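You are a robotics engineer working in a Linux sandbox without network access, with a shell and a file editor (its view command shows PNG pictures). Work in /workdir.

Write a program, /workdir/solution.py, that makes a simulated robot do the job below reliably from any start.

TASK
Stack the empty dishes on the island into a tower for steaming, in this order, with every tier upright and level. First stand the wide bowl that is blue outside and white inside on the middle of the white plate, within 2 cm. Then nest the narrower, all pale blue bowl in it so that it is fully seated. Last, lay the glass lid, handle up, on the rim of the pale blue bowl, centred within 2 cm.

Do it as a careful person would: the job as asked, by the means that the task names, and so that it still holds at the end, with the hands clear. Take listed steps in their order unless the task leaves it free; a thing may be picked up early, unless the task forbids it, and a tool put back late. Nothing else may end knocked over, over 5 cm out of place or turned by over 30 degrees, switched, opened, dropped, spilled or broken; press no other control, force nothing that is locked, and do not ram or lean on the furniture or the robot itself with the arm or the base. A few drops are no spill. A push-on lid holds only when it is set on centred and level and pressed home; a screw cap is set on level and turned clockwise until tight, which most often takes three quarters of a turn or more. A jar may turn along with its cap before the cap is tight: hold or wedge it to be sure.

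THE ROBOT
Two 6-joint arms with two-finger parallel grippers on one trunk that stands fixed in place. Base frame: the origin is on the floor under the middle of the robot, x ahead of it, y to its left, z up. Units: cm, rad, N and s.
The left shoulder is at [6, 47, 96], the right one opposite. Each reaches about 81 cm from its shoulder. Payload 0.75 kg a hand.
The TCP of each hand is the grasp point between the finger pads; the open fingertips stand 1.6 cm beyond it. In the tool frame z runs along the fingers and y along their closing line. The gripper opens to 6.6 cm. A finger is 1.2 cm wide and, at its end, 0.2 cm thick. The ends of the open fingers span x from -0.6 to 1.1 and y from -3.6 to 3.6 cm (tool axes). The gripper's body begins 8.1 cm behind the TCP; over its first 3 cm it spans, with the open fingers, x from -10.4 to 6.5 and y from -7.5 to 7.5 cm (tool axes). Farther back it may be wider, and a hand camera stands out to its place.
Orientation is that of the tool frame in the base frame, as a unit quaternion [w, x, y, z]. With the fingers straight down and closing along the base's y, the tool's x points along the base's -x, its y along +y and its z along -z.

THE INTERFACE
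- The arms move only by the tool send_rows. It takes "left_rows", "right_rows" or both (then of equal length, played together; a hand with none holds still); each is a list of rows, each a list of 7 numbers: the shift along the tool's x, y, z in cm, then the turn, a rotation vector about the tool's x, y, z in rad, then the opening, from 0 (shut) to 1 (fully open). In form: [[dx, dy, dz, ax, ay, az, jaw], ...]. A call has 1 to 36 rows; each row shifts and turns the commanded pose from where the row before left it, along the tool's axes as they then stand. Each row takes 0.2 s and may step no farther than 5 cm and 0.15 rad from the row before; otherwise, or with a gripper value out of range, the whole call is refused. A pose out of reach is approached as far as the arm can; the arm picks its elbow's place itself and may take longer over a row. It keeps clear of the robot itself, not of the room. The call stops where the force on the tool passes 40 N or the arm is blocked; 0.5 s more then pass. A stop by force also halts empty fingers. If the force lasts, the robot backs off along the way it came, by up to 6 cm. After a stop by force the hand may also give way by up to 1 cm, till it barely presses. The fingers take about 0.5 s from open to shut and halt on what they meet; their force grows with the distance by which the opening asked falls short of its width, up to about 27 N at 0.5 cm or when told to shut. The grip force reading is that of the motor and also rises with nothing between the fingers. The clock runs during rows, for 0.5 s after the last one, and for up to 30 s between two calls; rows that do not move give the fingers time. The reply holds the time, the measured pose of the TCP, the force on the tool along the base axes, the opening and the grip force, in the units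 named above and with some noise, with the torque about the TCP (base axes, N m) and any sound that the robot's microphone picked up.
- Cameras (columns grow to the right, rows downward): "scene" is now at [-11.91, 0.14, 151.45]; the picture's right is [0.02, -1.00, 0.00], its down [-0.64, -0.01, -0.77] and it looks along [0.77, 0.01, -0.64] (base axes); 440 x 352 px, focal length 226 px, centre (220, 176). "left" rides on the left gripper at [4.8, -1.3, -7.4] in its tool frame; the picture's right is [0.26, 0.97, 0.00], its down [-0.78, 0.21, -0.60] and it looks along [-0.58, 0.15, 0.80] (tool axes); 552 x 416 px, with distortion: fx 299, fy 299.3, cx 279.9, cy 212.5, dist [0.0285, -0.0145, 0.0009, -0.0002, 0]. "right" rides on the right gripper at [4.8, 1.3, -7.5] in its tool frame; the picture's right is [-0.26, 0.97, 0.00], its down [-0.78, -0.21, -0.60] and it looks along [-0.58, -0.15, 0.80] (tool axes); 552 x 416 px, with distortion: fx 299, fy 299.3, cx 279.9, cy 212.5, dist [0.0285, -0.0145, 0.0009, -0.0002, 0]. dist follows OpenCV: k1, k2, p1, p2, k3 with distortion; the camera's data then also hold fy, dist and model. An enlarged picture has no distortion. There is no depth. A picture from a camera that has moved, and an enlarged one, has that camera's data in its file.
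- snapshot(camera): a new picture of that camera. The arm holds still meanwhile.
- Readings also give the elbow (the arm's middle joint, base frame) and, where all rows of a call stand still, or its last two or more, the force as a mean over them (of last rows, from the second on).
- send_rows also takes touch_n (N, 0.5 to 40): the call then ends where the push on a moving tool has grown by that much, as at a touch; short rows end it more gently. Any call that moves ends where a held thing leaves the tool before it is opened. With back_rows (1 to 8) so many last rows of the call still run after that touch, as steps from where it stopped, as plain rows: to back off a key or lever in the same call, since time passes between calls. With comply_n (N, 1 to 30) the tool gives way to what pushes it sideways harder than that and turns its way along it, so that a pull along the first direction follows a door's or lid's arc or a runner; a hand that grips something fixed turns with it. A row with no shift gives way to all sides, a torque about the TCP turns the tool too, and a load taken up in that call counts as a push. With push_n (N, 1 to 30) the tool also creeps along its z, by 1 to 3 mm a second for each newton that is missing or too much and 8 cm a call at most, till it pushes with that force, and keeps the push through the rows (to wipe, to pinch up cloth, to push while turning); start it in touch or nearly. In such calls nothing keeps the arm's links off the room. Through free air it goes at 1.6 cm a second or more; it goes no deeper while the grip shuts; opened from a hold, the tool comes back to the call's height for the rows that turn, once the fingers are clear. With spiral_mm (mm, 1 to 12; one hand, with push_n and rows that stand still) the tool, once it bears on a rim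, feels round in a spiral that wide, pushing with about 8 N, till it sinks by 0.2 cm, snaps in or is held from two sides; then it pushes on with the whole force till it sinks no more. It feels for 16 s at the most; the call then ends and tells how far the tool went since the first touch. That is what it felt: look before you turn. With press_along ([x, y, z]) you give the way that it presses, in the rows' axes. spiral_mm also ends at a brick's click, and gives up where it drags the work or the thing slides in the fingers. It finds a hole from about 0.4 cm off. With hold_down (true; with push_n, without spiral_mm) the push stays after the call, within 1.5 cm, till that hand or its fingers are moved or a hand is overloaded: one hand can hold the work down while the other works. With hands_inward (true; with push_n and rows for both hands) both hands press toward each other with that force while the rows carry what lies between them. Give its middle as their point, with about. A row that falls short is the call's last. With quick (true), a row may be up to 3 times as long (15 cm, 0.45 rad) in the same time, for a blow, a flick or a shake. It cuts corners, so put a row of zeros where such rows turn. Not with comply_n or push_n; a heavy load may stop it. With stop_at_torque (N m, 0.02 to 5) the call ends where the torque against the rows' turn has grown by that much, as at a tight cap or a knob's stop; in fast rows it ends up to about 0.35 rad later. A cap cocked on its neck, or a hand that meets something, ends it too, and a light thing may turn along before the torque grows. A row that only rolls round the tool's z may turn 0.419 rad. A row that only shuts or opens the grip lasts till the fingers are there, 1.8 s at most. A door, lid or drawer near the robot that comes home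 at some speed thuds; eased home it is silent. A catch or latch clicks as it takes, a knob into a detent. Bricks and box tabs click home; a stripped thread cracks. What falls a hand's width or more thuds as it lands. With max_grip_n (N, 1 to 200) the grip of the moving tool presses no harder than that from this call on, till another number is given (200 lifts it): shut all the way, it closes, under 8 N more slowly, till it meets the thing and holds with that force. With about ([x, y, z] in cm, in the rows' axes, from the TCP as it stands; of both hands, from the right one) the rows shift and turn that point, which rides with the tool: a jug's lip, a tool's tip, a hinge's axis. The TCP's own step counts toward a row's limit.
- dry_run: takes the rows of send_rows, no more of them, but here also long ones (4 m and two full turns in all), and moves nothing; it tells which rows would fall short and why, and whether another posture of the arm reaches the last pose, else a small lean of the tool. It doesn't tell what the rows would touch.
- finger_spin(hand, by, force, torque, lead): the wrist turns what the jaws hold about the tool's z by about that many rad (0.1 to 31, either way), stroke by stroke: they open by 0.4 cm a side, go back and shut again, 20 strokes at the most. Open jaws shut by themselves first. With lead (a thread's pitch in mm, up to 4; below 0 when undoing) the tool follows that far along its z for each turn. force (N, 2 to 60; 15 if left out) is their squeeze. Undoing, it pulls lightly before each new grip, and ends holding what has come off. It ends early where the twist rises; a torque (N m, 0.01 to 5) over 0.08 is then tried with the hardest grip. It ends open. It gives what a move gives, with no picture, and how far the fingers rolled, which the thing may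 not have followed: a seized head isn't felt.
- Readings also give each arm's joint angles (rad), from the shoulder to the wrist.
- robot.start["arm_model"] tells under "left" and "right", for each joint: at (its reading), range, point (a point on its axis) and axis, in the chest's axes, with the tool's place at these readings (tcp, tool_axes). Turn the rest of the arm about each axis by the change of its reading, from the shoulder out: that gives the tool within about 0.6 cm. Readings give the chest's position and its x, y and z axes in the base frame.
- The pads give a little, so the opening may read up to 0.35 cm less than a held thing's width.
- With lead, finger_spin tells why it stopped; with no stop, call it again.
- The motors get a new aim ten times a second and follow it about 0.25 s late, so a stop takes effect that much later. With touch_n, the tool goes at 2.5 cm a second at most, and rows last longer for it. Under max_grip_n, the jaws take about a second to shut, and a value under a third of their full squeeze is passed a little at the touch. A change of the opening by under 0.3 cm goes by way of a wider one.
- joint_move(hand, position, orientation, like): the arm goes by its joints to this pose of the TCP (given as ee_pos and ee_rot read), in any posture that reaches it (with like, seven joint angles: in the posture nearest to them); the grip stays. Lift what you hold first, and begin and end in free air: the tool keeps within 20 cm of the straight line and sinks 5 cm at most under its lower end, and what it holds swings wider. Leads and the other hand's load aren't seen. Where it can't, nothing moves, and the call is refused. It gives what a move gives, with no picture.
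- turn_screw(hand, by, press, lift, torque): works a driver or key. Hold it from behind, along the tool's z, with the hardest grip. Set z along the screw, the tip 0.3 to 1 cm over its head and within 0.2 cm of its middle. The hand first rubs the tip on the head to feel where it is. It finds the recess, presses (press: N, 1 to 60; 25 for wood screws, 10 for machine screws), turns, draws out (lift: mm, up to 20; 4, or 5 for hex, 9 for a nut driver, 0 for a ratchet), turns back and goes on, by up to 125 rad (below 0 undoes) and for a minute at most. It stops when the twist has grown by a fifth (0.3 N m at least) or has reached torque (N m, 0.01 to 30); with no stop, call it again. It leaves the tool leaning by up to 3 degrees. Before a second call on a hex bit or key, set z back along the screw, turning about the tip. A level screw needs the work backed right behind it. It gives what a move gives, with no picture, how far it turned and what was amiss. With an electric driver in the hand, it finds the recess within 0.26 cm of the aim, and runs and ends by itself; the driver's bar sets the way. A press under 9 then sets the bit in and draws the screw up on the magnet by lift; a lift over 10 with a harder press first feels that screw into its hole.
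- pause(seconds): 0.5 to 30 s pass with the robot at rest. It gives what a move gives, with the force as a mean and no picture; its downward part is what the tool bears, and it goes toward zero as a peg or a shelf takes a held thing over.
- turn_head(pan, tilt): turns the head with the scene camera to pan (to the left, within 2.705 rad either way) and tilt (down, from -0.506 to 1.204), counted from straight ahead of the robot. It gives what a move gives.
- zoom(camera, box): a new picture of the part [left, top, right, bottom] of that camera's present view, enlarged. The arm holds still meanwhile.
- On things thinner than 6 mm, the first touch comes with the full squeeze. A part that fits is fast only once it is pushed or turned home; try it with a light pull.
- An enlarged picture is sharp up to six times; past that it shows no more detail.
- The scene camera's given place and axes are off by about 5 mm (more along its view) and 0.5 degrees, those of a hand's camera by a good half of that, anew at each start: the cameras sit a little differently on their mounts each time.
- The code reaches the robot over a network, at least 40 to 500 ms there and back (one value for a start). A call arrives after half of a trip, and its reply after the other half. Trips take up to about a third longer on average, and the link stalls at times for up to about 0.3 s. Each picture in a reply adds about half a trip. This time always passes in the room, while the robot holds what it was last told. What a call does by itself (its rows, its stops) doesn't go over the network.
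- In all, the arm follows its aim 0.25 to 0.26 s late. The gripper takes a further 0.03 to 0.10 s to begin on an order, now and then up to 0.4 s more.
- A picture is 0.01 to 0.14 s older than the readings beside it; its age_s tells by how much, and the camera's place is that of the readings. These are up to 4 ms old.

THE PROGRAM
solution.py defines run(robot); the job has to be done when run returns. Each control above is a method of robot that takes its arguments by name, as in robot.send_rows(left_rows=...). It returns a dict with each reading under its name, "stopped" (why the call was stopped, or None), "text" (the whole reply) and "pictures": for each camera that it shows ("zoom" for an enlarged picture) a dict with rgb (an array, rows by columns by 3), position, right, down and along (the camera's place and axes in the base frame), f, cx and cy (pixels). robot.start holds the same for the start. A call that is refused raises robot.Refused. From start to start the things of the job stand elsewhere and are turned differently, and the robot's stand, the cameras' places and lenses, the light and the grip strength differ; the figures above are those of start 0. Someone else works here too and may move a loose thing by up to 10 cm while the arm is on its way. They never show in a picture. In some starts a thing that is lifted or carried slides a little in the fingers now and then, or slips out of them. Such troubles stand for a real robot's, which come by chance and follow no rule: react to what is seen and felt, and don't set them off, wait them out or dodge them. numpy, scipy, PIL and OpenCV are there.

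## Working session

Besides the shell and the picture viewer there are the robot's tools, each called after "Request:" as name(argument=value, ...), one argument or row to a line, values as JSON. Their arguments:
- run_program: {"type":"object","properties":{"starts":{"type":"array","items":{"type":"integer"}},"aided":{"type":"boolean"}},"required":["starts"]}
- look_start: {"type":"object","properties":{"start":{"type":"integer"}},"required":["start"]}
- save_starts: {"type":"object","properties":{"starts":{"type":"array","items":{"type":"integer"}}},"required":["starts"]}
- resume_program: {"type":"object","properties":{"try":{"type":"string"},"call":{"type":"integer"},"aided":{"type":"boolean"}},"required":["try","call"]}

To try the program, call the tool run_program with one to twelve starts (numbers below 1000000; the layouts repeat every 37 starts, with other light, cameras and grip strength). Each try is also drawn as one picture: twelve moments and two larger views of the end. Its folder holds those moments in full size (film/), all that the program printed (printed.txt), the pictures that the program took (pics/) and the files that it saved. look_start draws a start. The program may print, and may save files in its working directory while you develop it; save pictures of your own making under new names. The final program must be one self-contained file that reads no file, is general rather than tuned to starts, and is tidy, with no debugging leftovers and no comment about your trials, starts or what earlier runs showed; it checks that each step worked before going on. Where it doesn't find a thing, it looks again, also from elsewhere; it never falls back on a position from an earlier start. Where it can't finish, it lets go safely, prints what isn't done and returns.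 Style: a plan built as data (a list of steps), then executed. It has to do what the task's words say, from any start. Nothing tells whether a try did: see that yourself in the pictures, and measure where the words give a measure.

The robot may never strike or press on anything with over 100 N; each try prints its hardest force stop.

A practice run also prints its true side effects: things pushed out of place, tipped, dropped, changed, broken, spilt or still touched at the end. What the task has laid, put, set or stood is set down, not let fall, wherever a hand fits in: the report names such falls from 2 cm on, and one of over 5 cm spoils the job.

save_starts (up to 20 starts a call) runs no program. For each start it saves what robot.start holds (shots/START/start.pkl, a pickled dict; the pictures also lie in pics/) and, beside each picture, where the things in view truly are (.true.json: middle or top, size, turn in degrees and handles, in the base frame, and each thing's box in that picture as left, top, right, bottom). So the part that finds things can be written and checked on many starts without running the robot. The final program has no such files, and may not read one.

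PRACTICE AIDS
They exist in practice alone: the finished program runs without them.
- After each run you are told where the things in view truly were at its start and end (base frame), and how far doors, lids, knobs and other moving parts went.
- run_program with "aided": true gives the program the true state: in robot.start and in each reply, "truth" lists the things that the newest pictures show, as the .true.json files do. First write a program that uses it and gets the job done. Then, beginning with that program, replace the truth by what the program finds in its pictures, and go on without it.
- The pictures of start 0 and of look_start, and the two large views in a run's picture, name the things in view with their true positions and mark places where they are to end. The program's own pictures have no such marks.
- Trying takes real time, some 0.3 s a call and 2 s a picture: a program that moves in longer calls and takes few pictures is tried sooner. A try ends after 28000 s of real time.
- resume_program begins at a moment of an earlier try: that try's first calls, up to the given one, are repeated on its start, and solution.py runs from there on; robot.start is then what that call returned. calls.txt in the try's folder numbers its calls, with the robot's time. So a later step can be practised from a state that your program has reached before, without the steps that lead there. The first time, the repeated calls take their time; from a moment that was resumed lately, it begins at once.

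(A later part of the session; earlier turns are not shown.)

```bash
python3 - <<'E'
s=open('p5_fit.py').read()
s=s.replace('''def walled_off(''','''def hidden(points, eye, middles, radii):
    """Which points the balls hide from an eye."""
    rays = points - eye
    lengths = np.linalg.norm(rays, axis=-1)
    along = (middles - eye) @ np.swapaxes(rays / lengths[..., None], -1, -2)
    beside = ((middles - eye) ** 2).sum(-1)[..., None] - along ** 2
    return ((beside < radii[:, None] ** 2) & (along > 0) & (along < lengths[..., None, :] + radii[:, None])).any(-2)


def walled_off(''')
open('p5_fit.py','w').write(s)
s=open('p3_arm.py').read()
if not s.startswith('\n\n'): open('p3_arm.py','w').write('\n'+s)
E
cat > p7_task.py <<'E'


# ---------------------------------------------------------------------------- keeping track of the dishes

CLEAR = 0.5                    # support at which a fit is believed
CLEAR_COVERED = 0.3            # the same for a dish under others
LEVEL = np.radians(4.0)

# How far a dish may be from a guess: shifted in x, y, z and tilted about x, y.
RESTING = (1.3, 1.3, 0.0, 0.06, 0.06)
ASKEW = (2.0, 2.0, 1.5, 0.25, 0.25)
HELD = (0.8, 0.8, 0.6, 0.13, 0.13)
FROM_HAND = (1.0, 1.0, 0.8, 0.07, 0.07)


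class Mishap(Exception):
    """Something did not go as planned."""


def expect(condition, otherwise):
    if not condition:
        raise Mishap(otherwise)


class Kitchen:
    """The arms, the head camera and where the dishes were last seen."""

    def __init__(self, robot):
        self.arms = [Arm(robot, "left"), Arm(robot, "right")]
        self.head = HeadCamera(robot)
        self.where = {}

    def others(self, dish):
        return {other: pose for other, pose in self.where.items() if other is not dish}

    def load_on(self, dish):
        """The dishes that rest in or on a dish, from the bottom up."""
        return [other for other in DISHES[DISHES.index(dish) + 1:] if dish in self.where and other in self.where
                and gap(self.where[other].p, self.where[dish].p) < dish.radius - 2]

    def resting(self, dish, point):
        """The upright pose of a dish over a point, on the counter or on the lower tiers that are there."""
        heights = [pose.p[2] + other.seat for other, pose in self.where.items()
                   if other in DISHES[:DISHES.index(dish)] and gap(pose.p, point) < other.radius - 2]
        return upright(flat(point) + max(heights, default=COUNTER_Z) * UP)

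    def fit(self, view, dish, guess, spread, pivot=None):
        """Fits a dish to a view, and once more if it lies far from the guess."""
        middles, radii = map(np.concatenate, zip(*(arm.balls(arm.pose, arm.width) for arm in self.arms)))
        apart = np.linalg.norm(middles - view.eye, axis=1) > radii + 1.5
        covers = (middles[apart], radii[apart]), self.others(dish).items()
        fit = fit_dish(view, dish, guess, spread, pivot, *covers)
        if np.linalg.norm(fit.pose.p - guess.p) > 1.0 or fit.support < CLEAR:
            fit = max(fit, fit_dish(view, dish, fit.pose, spread, pivot, *covers), key=lambda f: f.support)
        return fit

    def confirm(self, dish, guess, view=None):
        """Looks for a resting dish near a guess and notes its pose; False if it is not there."""
        view = view or self.head.look(guess.above(dish.height / 2))
        fit = self.fit(view, dish, self.resting(dish, guess.p), RESTING)
        if self.load_on(dish):
            found = fit.support > CLEAR_COVERED
        else:
            if fit.support < CLEAR + 0.1 or fit.pose.tilt > LEVEL:
                askew = self.fit(view, dish, guess, ASKEW, guess.above(dish.height / 2))
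                fit = askew if askew.support > fit.support + 0.05 else fit
            found = fit.support > CLEAR and looks_like(view, dish, fit.pose)
        if found:
            self.where[dish] = fit.pose if fit.pose.tilt > LEVEL else self.squared(dish, fit.pose)
        return found

    def squared(self, dish, pose):
        """The upright resting pose with the same middle of the rim."""
        return self.resting(dish, pose.above(dish.bulk[0][1]))

    def viewpoints(self):
        """Maps of the counter, each from somewhere else, with the view to confirm finds in (None: the head's)."""
        for y in (0.0, 25.0, -25.0):
            if y:
                self.head.face(np.array([50.0, y, COUNTER_Z]))
            yield self.head.map(y), None
        self.head.face(np.array([50.0, 0.0, COUNTER_Z]))
        for arm in self.arms:
            for y in (0.6, 0.1):
                middle = np.array([52.0, y * arm.shoulder[1], COUNTER_Z])
                arrived = arm.travel(look_pose(arm, middle, outward_axes(arm, middle), 48.0))
                view = arm.view()
                arm.travel(arm.home)
                if arrived:
                    yield CounterMap([view]), view

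    def take_stock(self):
        """Finds every dish again where it was, or else searches for it."""
        for dish in [dish for dish in DISHES if dish in self.where and not self.confirm(dish, self.where[dish])]:
            del self.where[dish]
        viewpoints = self.viewpoints()
        while missing := [dish for dish in DISHES if dish not in self.where]:
            counter, view = next(viewpoints, (None, None))
            expect(counter, "cannot find the " + " or the ".join(dish.name for dish in missing) + " standing upright")
            for dish in missing:
                stacked = [self.resting(dish, pose.p) for pose in self.where.values()]
                any(self.confirm(dish, guess) or view and self.confirm(dish, guess, view)
                    for guess in counter.candidates(dish)[:3] + stacked)

    def level_head(self):
        """Corrects the head camera's given height by how large the dishes on the counter look."""
        fits = [self.fit(self.head.look(pose.above(dish.height / 2)), dish, pose, (1.5, 1.5, 1.5, 0, 0))
                for dish, pose in self.where.items()]
        rises = [fit.pose.p[2] - pose.p[2] for fit, pose in zip(fits, self.where.values()) if fit.support > CLEAR]
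        self.head.shift -= np.mean(rises or [0.0]) * UP

    def plan(self, dish, start, end, arms=None):
        return plan_carry(arms or self.arms, dish, start, end, self.others(dish), self.head.eye)

    def plan_aside(self, dish, end):
        """The easiest Carry to a bare spot of the counter from which the dish can go on to `end`, and both ways' cost."""
        spots = [spot for spot in self.head.map().free_spots(dish.radius + 2.5)
                 if all(gap(spot, pose.p) > other.radius + dish.radius + 2.5 for other, pose in self.others(dish).items())]
        tried, best = [], (None, np.inf)
        for spot in sorted(spots, key=lambda spot: max(gap(spot, arm.shoulder) for arm in self.arms)):
            if len(tried) < 8 and all(gap(spot, other) > 3.5 for other in tried):
                tried.append(spot)
                there = self.plan(dish, self.where[dish], upright(spot))
                on = there and self.plan(dish, upright(spot), end)
                if on and there.cost + on.cost < best[1]:
                    best = there, there.cost + on.cost
        return best


# ---------------------------------------------------------------------------- moving one dish

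class Transfer:
    """Takes a dish along a Carry, onto a base or (without one) onto the counter, and watches it on the way."""

    def __init__(self, kitchen, dish, carry, base=None):
        self.kitchen, self.dish, self.carry, self.base = kitchen, dish, carry, base
        self.arm, self.where = carry.arm, kitchen.where
        self.grip = carry.grip
        self.offset = np.zeros(3)

    def run(self):
        try:
            for step in (self.align, self.take, self.lift, self.bring, self.set_down):
                step()
        except Mishap as mishap:
            print(f"{self.dish.name}: {mishap}")
            if self.holding:
                self.put_back()
        self.let_go()

    @property
    def holding(self):
        return self.arm.opening == 0 and self.dish.width[0] < self.arm.width < self.dish.width[1]

    @property
    def held(self):
        """Pose of the dish in the hand."""
        return self.arm.pose @ self.grip.inverse()

    def check_unmoved(self, allowed):
        """Makes sure that the dish still stands where the hand is going, and follows it if it has shifted a little."""
        was = self.where[self.dish]
        fit = self.kitchen.fit(self.kitchen.head.look(was.above(self.dish.height / 2)), self.dish, was, (1, 1, 0, 0, 0))
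        if fit.count > 60:
            expect(fit.support > CLEAR and gap(fit.pose.p, was.p) < allowed, "it has been moved")
            self.where[self.dish] = fit.pose
            self.carry.start = Pose(fit.pose.p, self.carry.start.R)

    def align(self):
        """Looks at the dish from the hand, to learn where the hand truly is."""
        arm, dish = self.arm, self.dish
        for look in plan_looks(arm, dish, self.carry.start @ self.grip, self.where)[:9:3]:
            expect(arm.travel(look), "the arm was stopped on its way")
            view = arm.view()
            self.check_unmoved(0.5)
            seen = self.kitchen.fit(view, dish, self.where[dish], FROM_HAND, arm.pose.p)
            if seen.support > CLEAR + 0.05:
                arm.calibrate(seen.pose, self.where[dish], dish.pinch[1])
                self.carry = self.kitchen.plan(dish, self.where[dish], self.carry.end, [arm]) or self.carry
                self.grip = self.carry.grip
                return
        raise Mishap("the hand's camera does not see it")

    def take(self):
        arm = self.arm

        def above(distance):
            return arm.raised(self.carry.start @ self.grip, distance * way_out(self.dish, self.carry.start))

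        arm.opening = self.dish.wide_open
        expect(arm.travel(above(STANDOFF)) and arm.reach(above(STANDOFF), within=0.4), "the hand cannot get above it")
        self.check_unmoved(1.0)
        expect(arm.move(above(1.5), 0.8) and arm.reach(above(0.0), 0.6), "the fingers cannot get round it")
        self.check_unmoved(1.2)
        arm.reach(above(0.0), 0.6)
        arm.open_to(0.0)
        expect(self.holding, "the fingers closed on nothing")

    def go(self, tcp, step, within=0.3):
        """Moves the held dish."""
        arrived = self.arm.reach(tcp, step, within)
        if self.holding:
            self.where[self.dish] = self.held
        expect(self.holding, "it slipped out of the fingers")
        expect(arrived, "the arm was stopped while carrying it")

    def watch(self, lower=0.0):
        """Measures how the dish sits in the fingers."""
        kitchen, dish = self.kitchen, self.dish
        view = kitchen.head.look(self.held.above(dish.height / 2) - lower * UP)
        fit = kitchen.fit(view, dish, self.held, HELD, self.arm.pose.p)
        if fit.support < CLEAR + 0.15:
            fit = max(fit, kitchen.fit(view, dish, self.held, ASKEW, self.arm.pose.p), key=lambda f: f.support)
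        if fit.support > CLEAR:
            self.where[dish] = fit.pose
            self.grip = fit.pose.inverse() @ self.arm.pose
        else:
            expect(fit.count < 60, "it is not in the hand as it should be")
        return view

    def watch_base(self, view):
        """Follows the base; the tiers above the wide bowl move with that."""
        tier = WIDE if self.base is PALE else self.base
        was = self.where[tier]
        fit = self.kitchen.fit(view, tier, was, (1, 1, 0, 0, 0))
        if fit.count > 30:
            expect(fit.support > CLEAR_COVERED and gap(fit.pose.p, was.p) < 3, f"the {tier.name} has been moved")
            for dish in {tier, self.base}:
                self.where[dish] = self.where[dish].shifted(fit.pose.p - was.p)

    def aim(self, pose):
        """TCP pose that brings the dish to a pose, or to one as near to it in yaw and tilt as the arm reaches."""
        yaws = np.linspace(-0.7, 0.7, 15)
        tilt = self.held.R @ self.held.levelled().R.T
        for share in (0.0, 0.35, 0.7, 1.0):
            poses = Pose(pose.p, turn(share * turn_vector(tilt)) @ pose.R).spun(yaws)
            cost = 2 * np.abs(yaws) + station_cost(self.arm, self.dish, self.grip, poses, self.dish.loose,
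                                                   self.kitchen.others(self.dish), self.kitchen.head.eye, 1.0, 0.22)
            if np.isfinite(cost.min()):
                return (poses @ self.grip)[cost.argmin()]
        raise Mishap("its place is out of reach")

    @property
    def seat(self):
        """Where the foot is to stand."""
        return self.where[self.base].above(self.base.seat) if self.base else self.carry.end.p

    def over_seat(self, height):
        return self.arm.raised(self.aim(Pose(self.seat - self.offset, self.carry.end.R)), height * UP)

    def lift(self):
        """Raises the dish to its carrying height, turning the hand so that it hangs level."""
        self.go(self.arm.raised(self.arm.pose, 3.5 * UP), 0.8, within=1.0)
        for _ in range(2):
            self.watch()
            tilt = self.held.tilt
            level = Pose(self.arm.pose.p, (self.held.levelled() @ self.grip).R)
            if not np.isfinite(self.arm.strain(level)):
                level = self.arm.pose
            foot = (level @ self.grip.inverse()).p
            self.go(self.arm.raised(level, max(self.carry.height - foot[2], 0) * UP), 1.0, within=0.6)
            if tilt < 2 * LEVEL:
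                break

    def bring(self):
        """Carries the dish to just above its place."""
        height = self.carry.height - self.seat[2]
        self.go(self.over_seat(height), 1.5, within=0.6)
        for _ in range(3):
            view = self.watch(lower=height / 2)
            if self.base:
                self.watch_base(view)
            tcp = self.over_seat(height)
            if np.linalg.norm((tcp @ self.grip.inverse()).p - self.held.p) < 0.8:
                break
            self.go(tcp, 1.0, within=0.4)

    def press(self):
        """Lowers the dish until it bears on its seat."""
        seated = self.over_seat(0.0)
        for depth in (0.6, 1.2):
            self.arm.move(seated.shifted(-depth * UP), 0.4, pressing=True)
            if self.arm.pose.p[2] > seated.p[2] - depth + 0.3:
                break

    def set_down(self):
        """Stands the dish on its seat, and once more if it comes to stand off the middle."""
        for _ in range(3):
            self.go(self.over_seat(1.8), 0.8)
            self.watch()
            self.go(self.over_seat(1.5), 0.6, within=0.2)
            self.press()
            self.where[self.dish] = down = self.held.shifted((self.seat - self.held.p) * UP)
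            fit = self.kitchen.fit(self.kitchen.head.look(down.above(self.dish.height / 2)), self.dish, down,
                                   (0.8, 0.8, 0.0, 0.08, 0.08))
            miss = flat(fit.pose.p - self.seat)
            if not (self.holding and self.base and fit.support > CLEAR and np.linalg.norm(miss) > 0.8):
                break
            self.offset += 0.7 * miss

    def put_back(self):
        """Returns the held dish to where it came from; failing that, lowers it where it is."""
        self.base, self.carry.end, self.offset = None, self.carry.start, np.zeros(3)
        try:
            for step in (self.lift, self.bring, self.set_down):
                step()
        except Mishap:
            if self.holding:
                drop = self.held.p[2] - self.kitchen.resting(self.dish, self.held.p).p[2]
                self.arm.move(self.arm.pose.shifted(-(drop + 0.5) * UP), 0.5, pressing=True)

    def let_go(self):
        """Eases off, opens the fingers, draws them out along the wall and parks the arm."""
        arm = self.arm
        if arm.opening == 0:
            arm.move(arm.pose)
            arm.open_to(self.dish.loose)
        start, out = arm.pose, way_out(self.dish, self.held.levelled())
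        for distance in (1.5, 3.5, STANDOFF):
            arm.move(arm.raised(start, distance * out), 0.7)
        arm.opening = FULL_OPENING
        expect(arm.travel(arm.home), f"the {arm.side} arm cannot be parked")


# ---------------------------------------------------------------------------- the job

ATTEMPTS = 7


def park_arms(kitchen):
    for arm in kitchen.arms:
        expect(arm.travel(arm.home), f"the {arm.side} arm cannot be parked")


def find_dishes(kitchen):
    kitchen.take_stock()
    kitchen.level_head()
    kitchen.take_stock()


def sits(kitchen, dish, base, within):
    pose = kitchen.where[dish]
    return gap(pose.p, kitchen.where[base].p) < within and pose.tilt < LEVEL


def stack(kitchen, dish, base):
    """Sets a dish on its base, by way of the counter and the other hand where one arm does not reach both."""
    for attempt in range(ATTEMPTS + 1):
        if sits(kitchen, dish, base, 1.7 if attempt > 3 or kitchen.load_on(dish) else 1.2):
            return
        expect(attempt < ATTEMPTS, f"the {dish.name} does not come to sit level and centred on the {base.name}")
        in_the_way = [other for other in kitchen.load_on(base) + kitchen.load_on(dish) if other is not dish]
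        moved = max(in_the_way, key=DISHES.index, default=dish)
        end = kitchen.resting(moved, kitchen.where[base].p)
        carry = None if in_the_way else kitchen.plan(dish, kitchen.where[dish], end)
        aside, cost = kitchen.plan_aside(moved, end) if carry is None or carry.cost > 4.0 else (None, np.inf)
        if carry and carry.cost < cost + 1.0:
            Transfer(kitchen, dish, carry, base).run()
        else:
            expect(aside, f"no arm can take the {moved.name} where it has to go")
            Transfer(kitchen, moved, aside).run()
        kitchen.take_stock()


TIERS = ((WIDE, PLATE), (PALE, WIDE), (LID, PALE))


def check_tower(kitchen):
    """Rebuilds the tower from any tier that has shifted since it was set."""
    for dish, base in TIERS:
        if not sits(kitchen, dish, base, 1.7):
            stack(kitchen, dish, base)


PLAN = [
    ("park the arms", park_arms),
    ("find the dishes", find_dishes),
    ("stand the wide bowl on the plate", stack, WIDE, PLATE),
    ("nest the pale bowl in the wide bowl", stack, PALE, WIDE),
    ("lay the lid on the pale bowl", stack, LID, PALE),
    ("check the tower", check_tower),
]


def run(robot):
    kitchen = Kitchen(robot)
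    for number, (title, step, *dishes) in enumerate(PLAN):
        try:
            step(kitchen, *dishes)
        except (Mishap, robot.Refused) as trouble:
            print(f"Stopped: {trouble}. Not done: {', '.join(title for title, *_ in PLAN[number:])}.")
            return
        print("Done:", title)
E
cat > xspy.py <<'E'


import pickle, sys, traceback
np.set_printoptions(precision=2, suppress=True, linewidth=200)
TRUE = {PLATE:'side plate', WIDE:'cereal bowl', PALE:'pale blue serving bowl', LID:'saucepan lid'}
K4 = {d:n[:4] for d,n in TRUE.items()}
class Spy:
    def __init__(s, robot):
        s.robot=robot; s.start=robot.start; s.Refused=robot.Refused; s.T={}; s.log=[]; s.last=robot.start; s.n=0; s.tag=''; s.out=open('log.txt','w'); s.stops=0; s.note(robot.start)
    def note(s, r):
        for t in r.get('truth') or []:
            if 'centre' in t: s.T[t['name']] = t
        if 'left_ee_pos' in r: s.last = r
        if r.get('stopped'): s.say('  STOP', s.tag, r['stopped'][:30] if 'force' in r['stopped'] else r['stopped'])
        elif 'left_ee_pos' in r and s.n:
            extra=[l for l in r['text'].split('\n') if not l.startswith(('t:','left_','right_','chest','head pan','left joints allow','right joints allow','stops so far','truth'))]
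            if extra: s.say('TEXT', extra)
        for cam, pic in r.get('pictures', {}).items():
            pic=dict(pic); pic['rgb']=cv2.imencode('.png', pic['rgb'])[1]
            s.log.append(dict(tag=s.tag, cam=cam, n=s.n, pic=pic, T=dict(s.T), r={k:v for k,v in s.last.items() if k not in ('pictures','text','truth','arm_model')}))
        return r
    def say(s, *a): print(s.n, '%.0fs'%s.last['t'], *a, file=s.out, flush=True)
    def __getattr__(s, name):
        def call(**kw):
            s.n += 1
            return s.note(getattr(s.robot, name)(**kw))
        return call
    def mid(s, d): return np.array(s.T[TRUE[d]]['centre'], float) if TRUE[d] in s.T else np.full(3,np.nan)
    def foot(s, d): return s.mid(d) - d.height/2*UP
    def tilt(s, d): return s.T.get(TRUE[d],{}).get('tilt')
    def tell(s): return ' '.join(f"{K4[d]}{s.foot(d)}t{s.tilt(d)}" for d in DISHES)
SPY=None
def wrap(cls, name, after, before=None):
    f=getattr(cls,name)
    def g(self,*a,**k):
        if before: before(self,*a)
        r=f(self,*a,**k); after(self,r,*a); return r
    setattr(cls,name,g)
def _fit(k,r,view,d,guess,spread,*a):
    SPY.log[-1].setdefault('fits',[]).append((K4[d],r.pose.p,r.pose.R,r.support,r.count,view.eye,view.axes))
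    SPY.fits.append('%s%.2f/%d'%(K4[d][0].upper() if d is not LID else 'L',r.support,r.count))
wrap(Kitchen,'fit',_fit)
def fits():
    o=' '.join(SPY.fits); SPY.fits=[]; return o
def stepinfo(name):
    def before(t,*a): SPY.tag=name+'_'+K4[t.dish]
    def after(t,r,*a):
        b=SPY; d=t.dish; ex=''
        if name=='align': ex='%s cost %.1f lean %.0f bend %.2f>%.2f bias %s'%(t.arm.side,t.carry.cost,np.degrees(np.arcsin(t.grip.R[1,2])),-t.arm.joints(t.carry.start@t.grip)[2],-t.arm.joints(t.carry.end@t.grip)[2],np.degrees(t.arm.bias).round(1))
        elif name=='take': ex='w %.2f moved %s t%s'%(t.arm.width,b.foot(d)-b.at,b.tilt(d))
        else: ex='w %.2f true-seat %s t%s est %s t%.0f'%(t.arm.width,b.foot(d)-(b.foot(t.base)+t.base.seat*UP if t.base else t.seat),b.tilt(d),t.where[d].above(d.height/2)-d.height/2*UP-t.seat,np.degrees(t.where[d].tilt))
        if name=='align': b.at=b.foot(d)
        if name=='lift': ex+=' sag %.0f'%np.degrees(np.arccos(np.clip(t.grip.R[2]@t.carry.grip.R[2],-1,1)))
        b.say(' ',name.ljust(8),K4[d],ex,'|',fits())
    wrap(Transfer,name,after,before)
for n in ('align','take','lift','bring','press','set_down','put_back','let_go'): stepinfo(n)
wrap(Kitchen,'take_stock',lambda k,r: SPY.say('STOCK',' '.join('%s%s t%.0f/%s'%(K4[d],(p.p-SPY.foot(d) if SPY.T else p.p).round(1),np.degrees(p.tilt),SPY.tilt(d)) for d,p in k.where.items()),'|',fits()),lambda k: setattr(SPY,'tag','stock'))
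wrap(Kitchen,'plan_aside',lambda k,r,*a: SPY.say('ASIDE',r[0] and r[0].end.p,r[1]))
_run=run
def print(*a,file=None,**k):
    import builtins
    if file: builtins.print(*a,file=file,**k)
    else: SPY.say('>>',*a,'|',fits(),SPY.tell() if 'Done' not in a[0] else '')
def run(robot):
    global SPY
    SPY=Spy(robot); SPY.fits=[]
    try: _run(SPY); SPY.say('END',SPY.tell())
    except Exception: SPY.say('CRASH',traceback.format_exc()); raise
    finally: pickle.dump(SPY.log, open('log.pkl','wb'))
E
cat > build.sh <<'E'
#!/bin/bash
cd /workdir/dev; cat p1_geom.py p2_dishes.py p5_fit.py p6_search.py p3_arm.py p4_plan.py p7_task.py "$@" > ../solution.py; python3 -c "import ast;ast.parse(open('../solution.py').read())"
E
cat > vlib.py <<'E'
import sys,glob,pickle,re,time,types,json
from sheet import load, sheet
exec(''.join(open('/workdir/dev/'+f).read() for f in ['p1_geom.py','p2_dishes.py','p5_fit.py','p6_search.py','p3_arm.py','p4_plan.py','p7_task.py']))
np.set_printoptions(precision=2,suppress=True,linewidth=200)
TRUE = {PLATE:'side plate', WIDE:'cereal bowl', PALE:'pale blue serving bowl', LID:'saucepan lid'}
KEY = {v[:4]:k for k,v in TRUE.items()}
RB=types.SimpleNamespace(start=pickle.load(open('/workdir/shots/0/start.pkl','rb')))
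ARMS={s:Arm(RB,s) for s in ('left','right')}
def V(e): return View(e['pic'],camera_pose(e['pic']))
def tfoot(e,d): return np.array(e['T'][TRUE[d]]['centre'],float)-d.height/2*UP
def armat(e,side):
    a=ARMS[side]; a.reading=e['r']; return a
def draw(view,dish,pose,im=None,col=(255,0,0),scale=2,balls=None,others=()):
    if im is None: im=cv2.resize(view.rgb.astype(np.uint8),None,fx=scale,fy=scale,interpolation=cv2.INTER_CUBIC)
    P,_=edges(view,dish,pose)
    seen=np.ones(len(P),bool)
    if balls is not None and len(P): seen&=~hidden(P,view.eye,*balls)
    for o,op in others: seen&=~walled_off(P,view.eye,o.shells,op)
    for u in view.pixels(P[seen]): cv2.circle(im,tuple(int(x*16) for x in (u+.5)*scale-.5),24,col,-1,cv2.LINE_AA,4)
    return im
E
cat > t_plan.py <<'E'
from vlib import *
for s in range(37):
    T={}
    for c in ['scene','left','right']:
        for t in json.load(open(f'../shots/{s}/pics/000_{c}.true.json'))['things']: T[t['name']]=t
    rb=types.SimpleNamespace(start=pickle.load(open(f'../shots/{s}/start.pkl','rb')))
    k=Kitchen(rb); k.where={d:upright([*T[n]['centre'][:2],COUNTER_Z]) for d,n in TRUE.items()}
    o=[];t0=time.time()
    for d,base in TIERS:
        end=k.resting(d,k.where[base].p); c=k.plan(d,k.where[d],end)
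        if c: o.append('%s %.1f lean%3.0f b%.2f>%.2f h%.0f L%d'%(c.arm.side[0],c.cost,np.degrees(np.arcsin(c.grip.R[1,2])),-c.arm.joints(c.start@c.grip)[2],-c.arm.joints(c.end@c.grip)[2],c.height,len(plan_looks(c.arm,d,c.start@c.grip,k.where))))
        else: o.append('NONE')
        k.where[d]=end
    print(s,' | '.join(o),'%.1f'%(time.time()-t0))
E
./build.sh xspy.py; python3 t_plan.py; cat > v8.py <<'E'
from vlib import *
ims=[]
for run in sorted(glob.glob('../runs/015*'))+['../runs/009_start2']:
    L=[e for e in load(run) if e['tag']=='tile']; t0=time.time(); M=CounterMap([V(e) for e in L]); o=[]
    for d in DISHES: o.append('%s %s'%(TRUE[d][:4],np.array([gap(c.p,tfoot(L[0],d)) for c in M.candidates(d)][:4]).round(0)))
    print(run[8:],' | '.join(o),'%.2fs'%(time.time()-t0))
    im=M.rgb.clip(0,255).astype(np.uint8).copy()
    for p in M.free_spots(3): cv2.circle(im,(int((p[1]+75)/CELL),int((p[0]-10)/CELL)),2,(0,200,0),-1)
    for p in M.free_spots(10): cv2.circle(im,(int((p[1]+75)/CELL),int((p[0]-10)/CELL)),3,(255,0,0),-1)
    ims+=[im[::-1,::-1]]
sheet(ims,4,size=(450,270))
E
python3 v8.py
```

```text
0 NONE | NONE | NONE 0.5
1 l 2.4 lean-45 b0.55>0.59 h97 L21 | l 3.7 lean 40 b1.41>0.52 h102 L19 | NONE 0.6
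2 l 0.8 lean-20 b0.69>0.88 h96 L20 | l 0.8 lean -5 b1.61>0.71 h102 L24 | r 1.3 lean-50 b1.17>0.66 h104 L24 0.6
3 l 1.2 lean-25 b0.61>1.14 h96 L19 | l 0.7 lean  0 b1.58>0.93 h102 L23 | r 2.8 lean-65 b0.90>0.48 h104 L20 0.6
4 r 0.5 lean 10 b1.92>0.71 h97 L24 | l 0.7 lean -5 b1.67>0.82 h102 L24 | r 1.1 lean-45 b1.31>0.76 h104 L24 0.6
5 r 1.0 lean 25 b1.99>0.63 h96 L24 | l 0.7 lean  0 b1.64>0.89 h102 L23 | r 1.5 lean-55 b1.14>0.69 h104 L24 0.5
6 r 0.5 lean 10 b2.01>0.72 h96 L24 | r 2.1 lean 35 b0.67>0.89 h102 L24 | r 1.0 lean-40 b1.23>0.71 h104 L24 0.5
7 r 0.5 lean 10 b1.92>0.73 h96 L24 | l 0.7 lean -5 b1.69>0.84 h102 L24 | r 1.1 lean-45 b0.91>0.78 h104 L24 0.6
8 l 0.7 lean-20 b0.74>0.78 h96 L24 | l 1.2 lean-20 b1.85>0.76 h102 L24 | NONE 0.5
9 r 1.1 lean 25 b1.91>0.61 h97 L24 | l 0.9 lean-10 b1.64>0.69 h102 L24 | r 1.6 lean-55 b1.21>0.68 h104 L24 0.6
10 l 0.9 lean-20 b0.62>0.75 h96 L22 | l 1.1 lean-15 b1.59>0.66 h102 L24 | r 1.7 lean-55 b0.76>0.57 h104 L24 0.5
11 l 2.0 lean-40 b0.55>0.75 h96 L21 | l 1.0 lean-15 b1.56>0.71 h102 L24 | r 2.9 lean-65 b0.81>0.46 h104 L20 0.5
12 r 0.4 lean  5 b1.72>0.81 h96 L24 | l 1.9 lean-30 b1.67>0.60 h102 L24 | r 0.9 lean-40 b0.85>0.75 h104 L24 0.5
13 l 1.1 lean-20 b0.60>0.72 h96 L16 | l 1.1 lean-15 b1.55>0.65 h102 L24 | r 2.5 lean-65 b0.75>0.56 h104 L20 0.6
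14 l 0.3 lean  0 b0.74>0.74 h96 L20 | l 0.7 lean  0 b1.42>0.83 h102 L23 | l 1.1 lean-50 b0.74>1.38 h104 L16 0.6
15 l 2.7 lean-50 b0.53>0.80 h96 L20 | l 0.9 lean -5 b1.47>0.65 h102 L24 | NONE 0.5
16 l 1.7 lean-40 b0.66>0.69 h96 L23 | l 1.1 lean-15 b1.54>0.62 h102 L24 | r 2.4 lean-65 b0.85>0.61 h104 L20 0.6
17 r 0.3 lean -5 b1.73>0.87 h96 L17 | r 0.9 lean  5 b0.75>1.03 h102 L18 | r 0.5 lean-20 b0.68>1.07 h104 L24 0.6
18 r 1.0 lean 25 b1.98>0.63 h96 L24 | l 0.8 lean -5 b1.51>0.67 h102 L24 | r 1.5 lean-55 b0.85>0.69 h104 L24 0.6
19 r 0.6 lean  0 b1.94>0.67 h96 L24 | l 2.3 lean-35 b1.76>0.61 h102 L24 | r 1.3 lean 50 b0.78>0.72 h104 L9 0.6
20 r 0.4 lean  0 b2.03>0.75 h96 L23 | r 2.3 lean 35 b0.62>1.11 h102 L24 | r 0.8 lean-35 b0.67>0.69 h104 L24 0.6
21 l 3.0 lean-50 b0.47>0.75 h96 L20 | l 3.7 lean 40 b1.61>0.54 h102 L24 | NONE 0.6
22 r 0.4 lean  5 b1.87>0.73 h96 L24 | r 2.0 lean 30 b0.62>0.89 h102 L24 | r 0.6 lean-30 b1.05>0.80 h104 L24 0.7
23 l 0.6 lean  0 b0.95>0.82 h100 L18 | l 1.4 lean-25 b1.92>0.73 h102 L24 | l 1.5 lean-55 b0.66>1.03 h104 L23 0.6
24 l 0.7 lean  0 b1.15>0.77 h96 L23 | l 1.4 lean-25 b1.92>0.66 h102 L24 | NONE 0.6
25 r 0.4 lean  5 b1.81>0.76 h96 L24 | l 1.7 lean-25 b1.66>0.60 h102 L24 | r 0.9 lean-40 b0.93>0.69 h104 L24 0.6
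26 NONE | NONE | NONE 0.5
27 r 0.3 lean  0 b1.68>0.79 h96 L24 | r 1.6 lean 25 b0.62>0.78 h102 L24 | r 0.7 lean-35 b0.86>0.70 h104 L24 0.6
28 r 0.3 lean  5 b1.89>0.77 h96 L24 | l 1.7 lean-25 b1.72>0.67 h102 L24 | r 0.7 lean-30 b1.09>0.72 h104 L24 0.6
29 l 0.9 lean-25 b0.64>0.73 h96 L24 | l 1.3 lean-20 b1.93>0.64 h102 L24 | r 2.7 lean-65 b0.90>0.51 h104 L20 0.5
30 l 0.5 lean-10 b0.77>0.77 h96 L22 | l 1.0 lean-15 b1.58>0.72 h102 L24 | NONE 0.5
31 r 0.9 lean 25 b1.96>0.68 h96 L24 | l 0.8 lean-10 b1.64>0.76 h102 L24 | r 1.5 lean-55 b1.10>0.64 h104 L24 0.5
32 l 0.4 lean-10 b1.10>0.74 h96 L24 | l 0.8 lean  0 b1.64>0.76 h102 L24 | NONE 0.5
33 r 0.4 lean  0 b1.70>0.74 h96 L24 | l 2.1 lean-35 b1.72>0.67 h102 L24 | r 0.8 lean-35 b0.76>0.73 h104 L24 0.6
34 r 1.3 lean 30 b1.74>0.60 h96 L24 | l 1.1 lean-15 b1.59>0.66 h102 L24 | r 1.7 lean-60 b0.84>0.72 h104 L22 0.6
35 l 0.7 lean-20 b0.72>0.93 h96 L23 | l 0.9 lean-10 b1.67>0.76 h102 L24 | r 2.5 lean-65 b0.95>0.57 h104 L20 0.6
36 l 1.7 lean-30 b0.62>0.74 h96 L24 | l 1.8 lean-30 b1.52>0.66 h102 L24 | NONE 0.5
015_start0 side [2.] | cere [1.] | pale [1.] | sauc [ 1. 48. 52. 66.] 0.45s
015_start1 side [ 2. 30.] | cere [1.] | pale [2.] | sauc [ 2. 31. 40. 19.] 0.41s
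015_start3 side [ 1. 30. 30. 32.] | cere [1.] | pale [0.] | sauc [ 1. 46. 16. 89.] 0.41s
015_start5 side [ 1. 35. 30.] | cere [1.] | pale [1.] | sauc [ 1. 36. 91. 17.] 0.43s
015_start6 side [1.] | cere [1.] | pale [1.] | sauc [ 1. 46. 28. 26.] 0.39s
015_start7 side [ 0. 25. 30.] | cere [0.] | pale [ 0. 22.] | sauc [ 1. 89. 89. 89.] 0.41s
009_start2 side [ 2. 19. 21.] | cere [1.] | pale [2.] | sauc [ 2. 46. 20. 93.] 0.39s
```

View /workdir/pics/z.png

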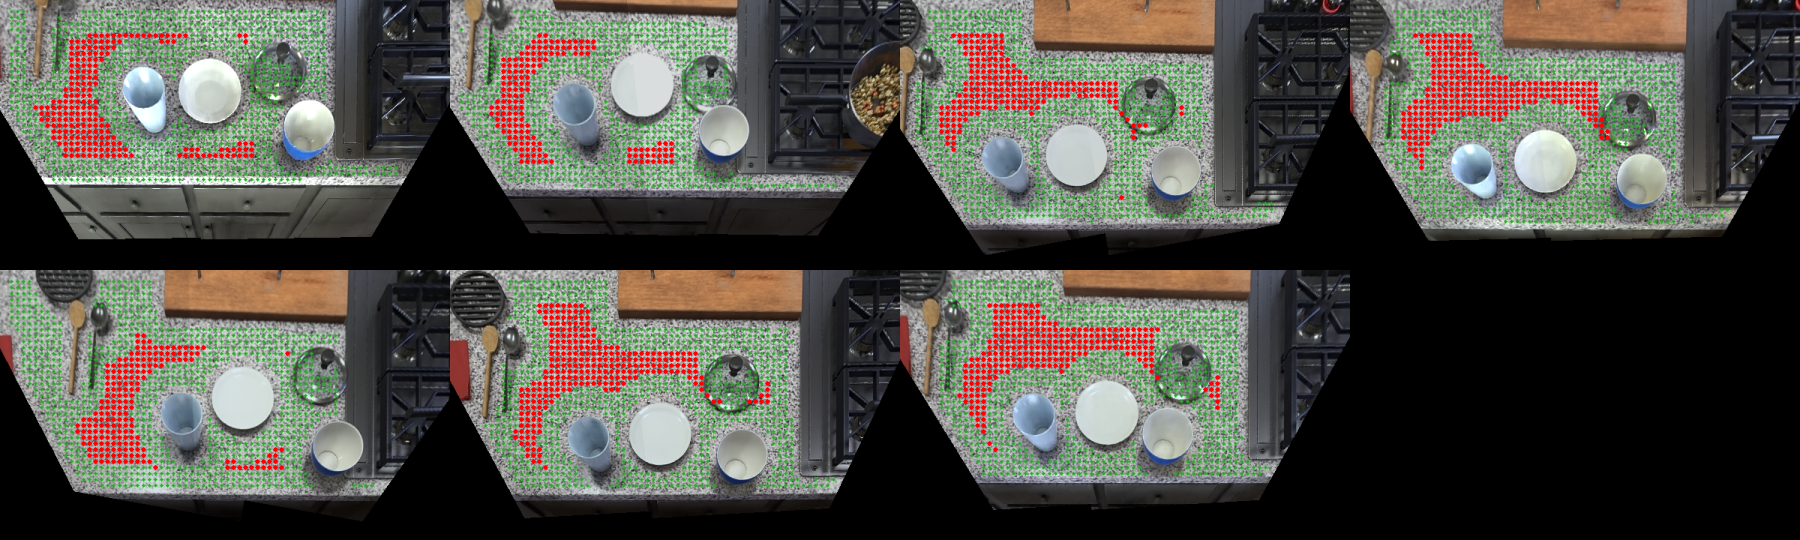

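```bash
cd /workdir; wc -l dev/*.py; cat dev/build.sh
```

```text
    29 dev/a4.py
    11 dev/a5.py
    87 dev/base.py
    47 dev/cal.py
    21 dev/e1.py
    68 dev/e2.py
    24 dev/e3.py
    22 dev/e4.py
   110 dev/p1_geom.py
    60 dev/p2_dishes.py
   201 dev/p3_arm.py
   118 dev/p4_plan.py
   195 dev/p5_fit.py
    78 dev/p6_search.py
   393 dev/p7_task.py
     7 dev/reach.py
    17 dev/sheet.py
    14 dev/t_plan.py
    14 dev/v1.py
    17 dev/v10.py
    14 dev/v2.py
    17 dev/v3.py
    15 dev/v4.py
    10 dev/v5.py
    12 dev/v6.py
    32 dev/v7.py
    11 dev/v8.py
    10 dev/v9.py
    20 dev/vlib.py
    31 dev/x10.py
    31 dev/x10b.py
    32 dev/x5_aided.py
   100 dev/x6_task.py
    16 dev/x7.py
    15 dev/x8.py
    22 dev/x9.py
    69 dev/xspy.py
  1990 total
#!/bin/bash
cd /workdir/dev; cat p1_geom.py p2_dishes.py p5_fit.py p6_search.py p3_arm.py p4_plan.py p7_task.py "$@" > ../solution.py; python3 -c "import ast;ast.parse(open('../solution.py').read())"
```

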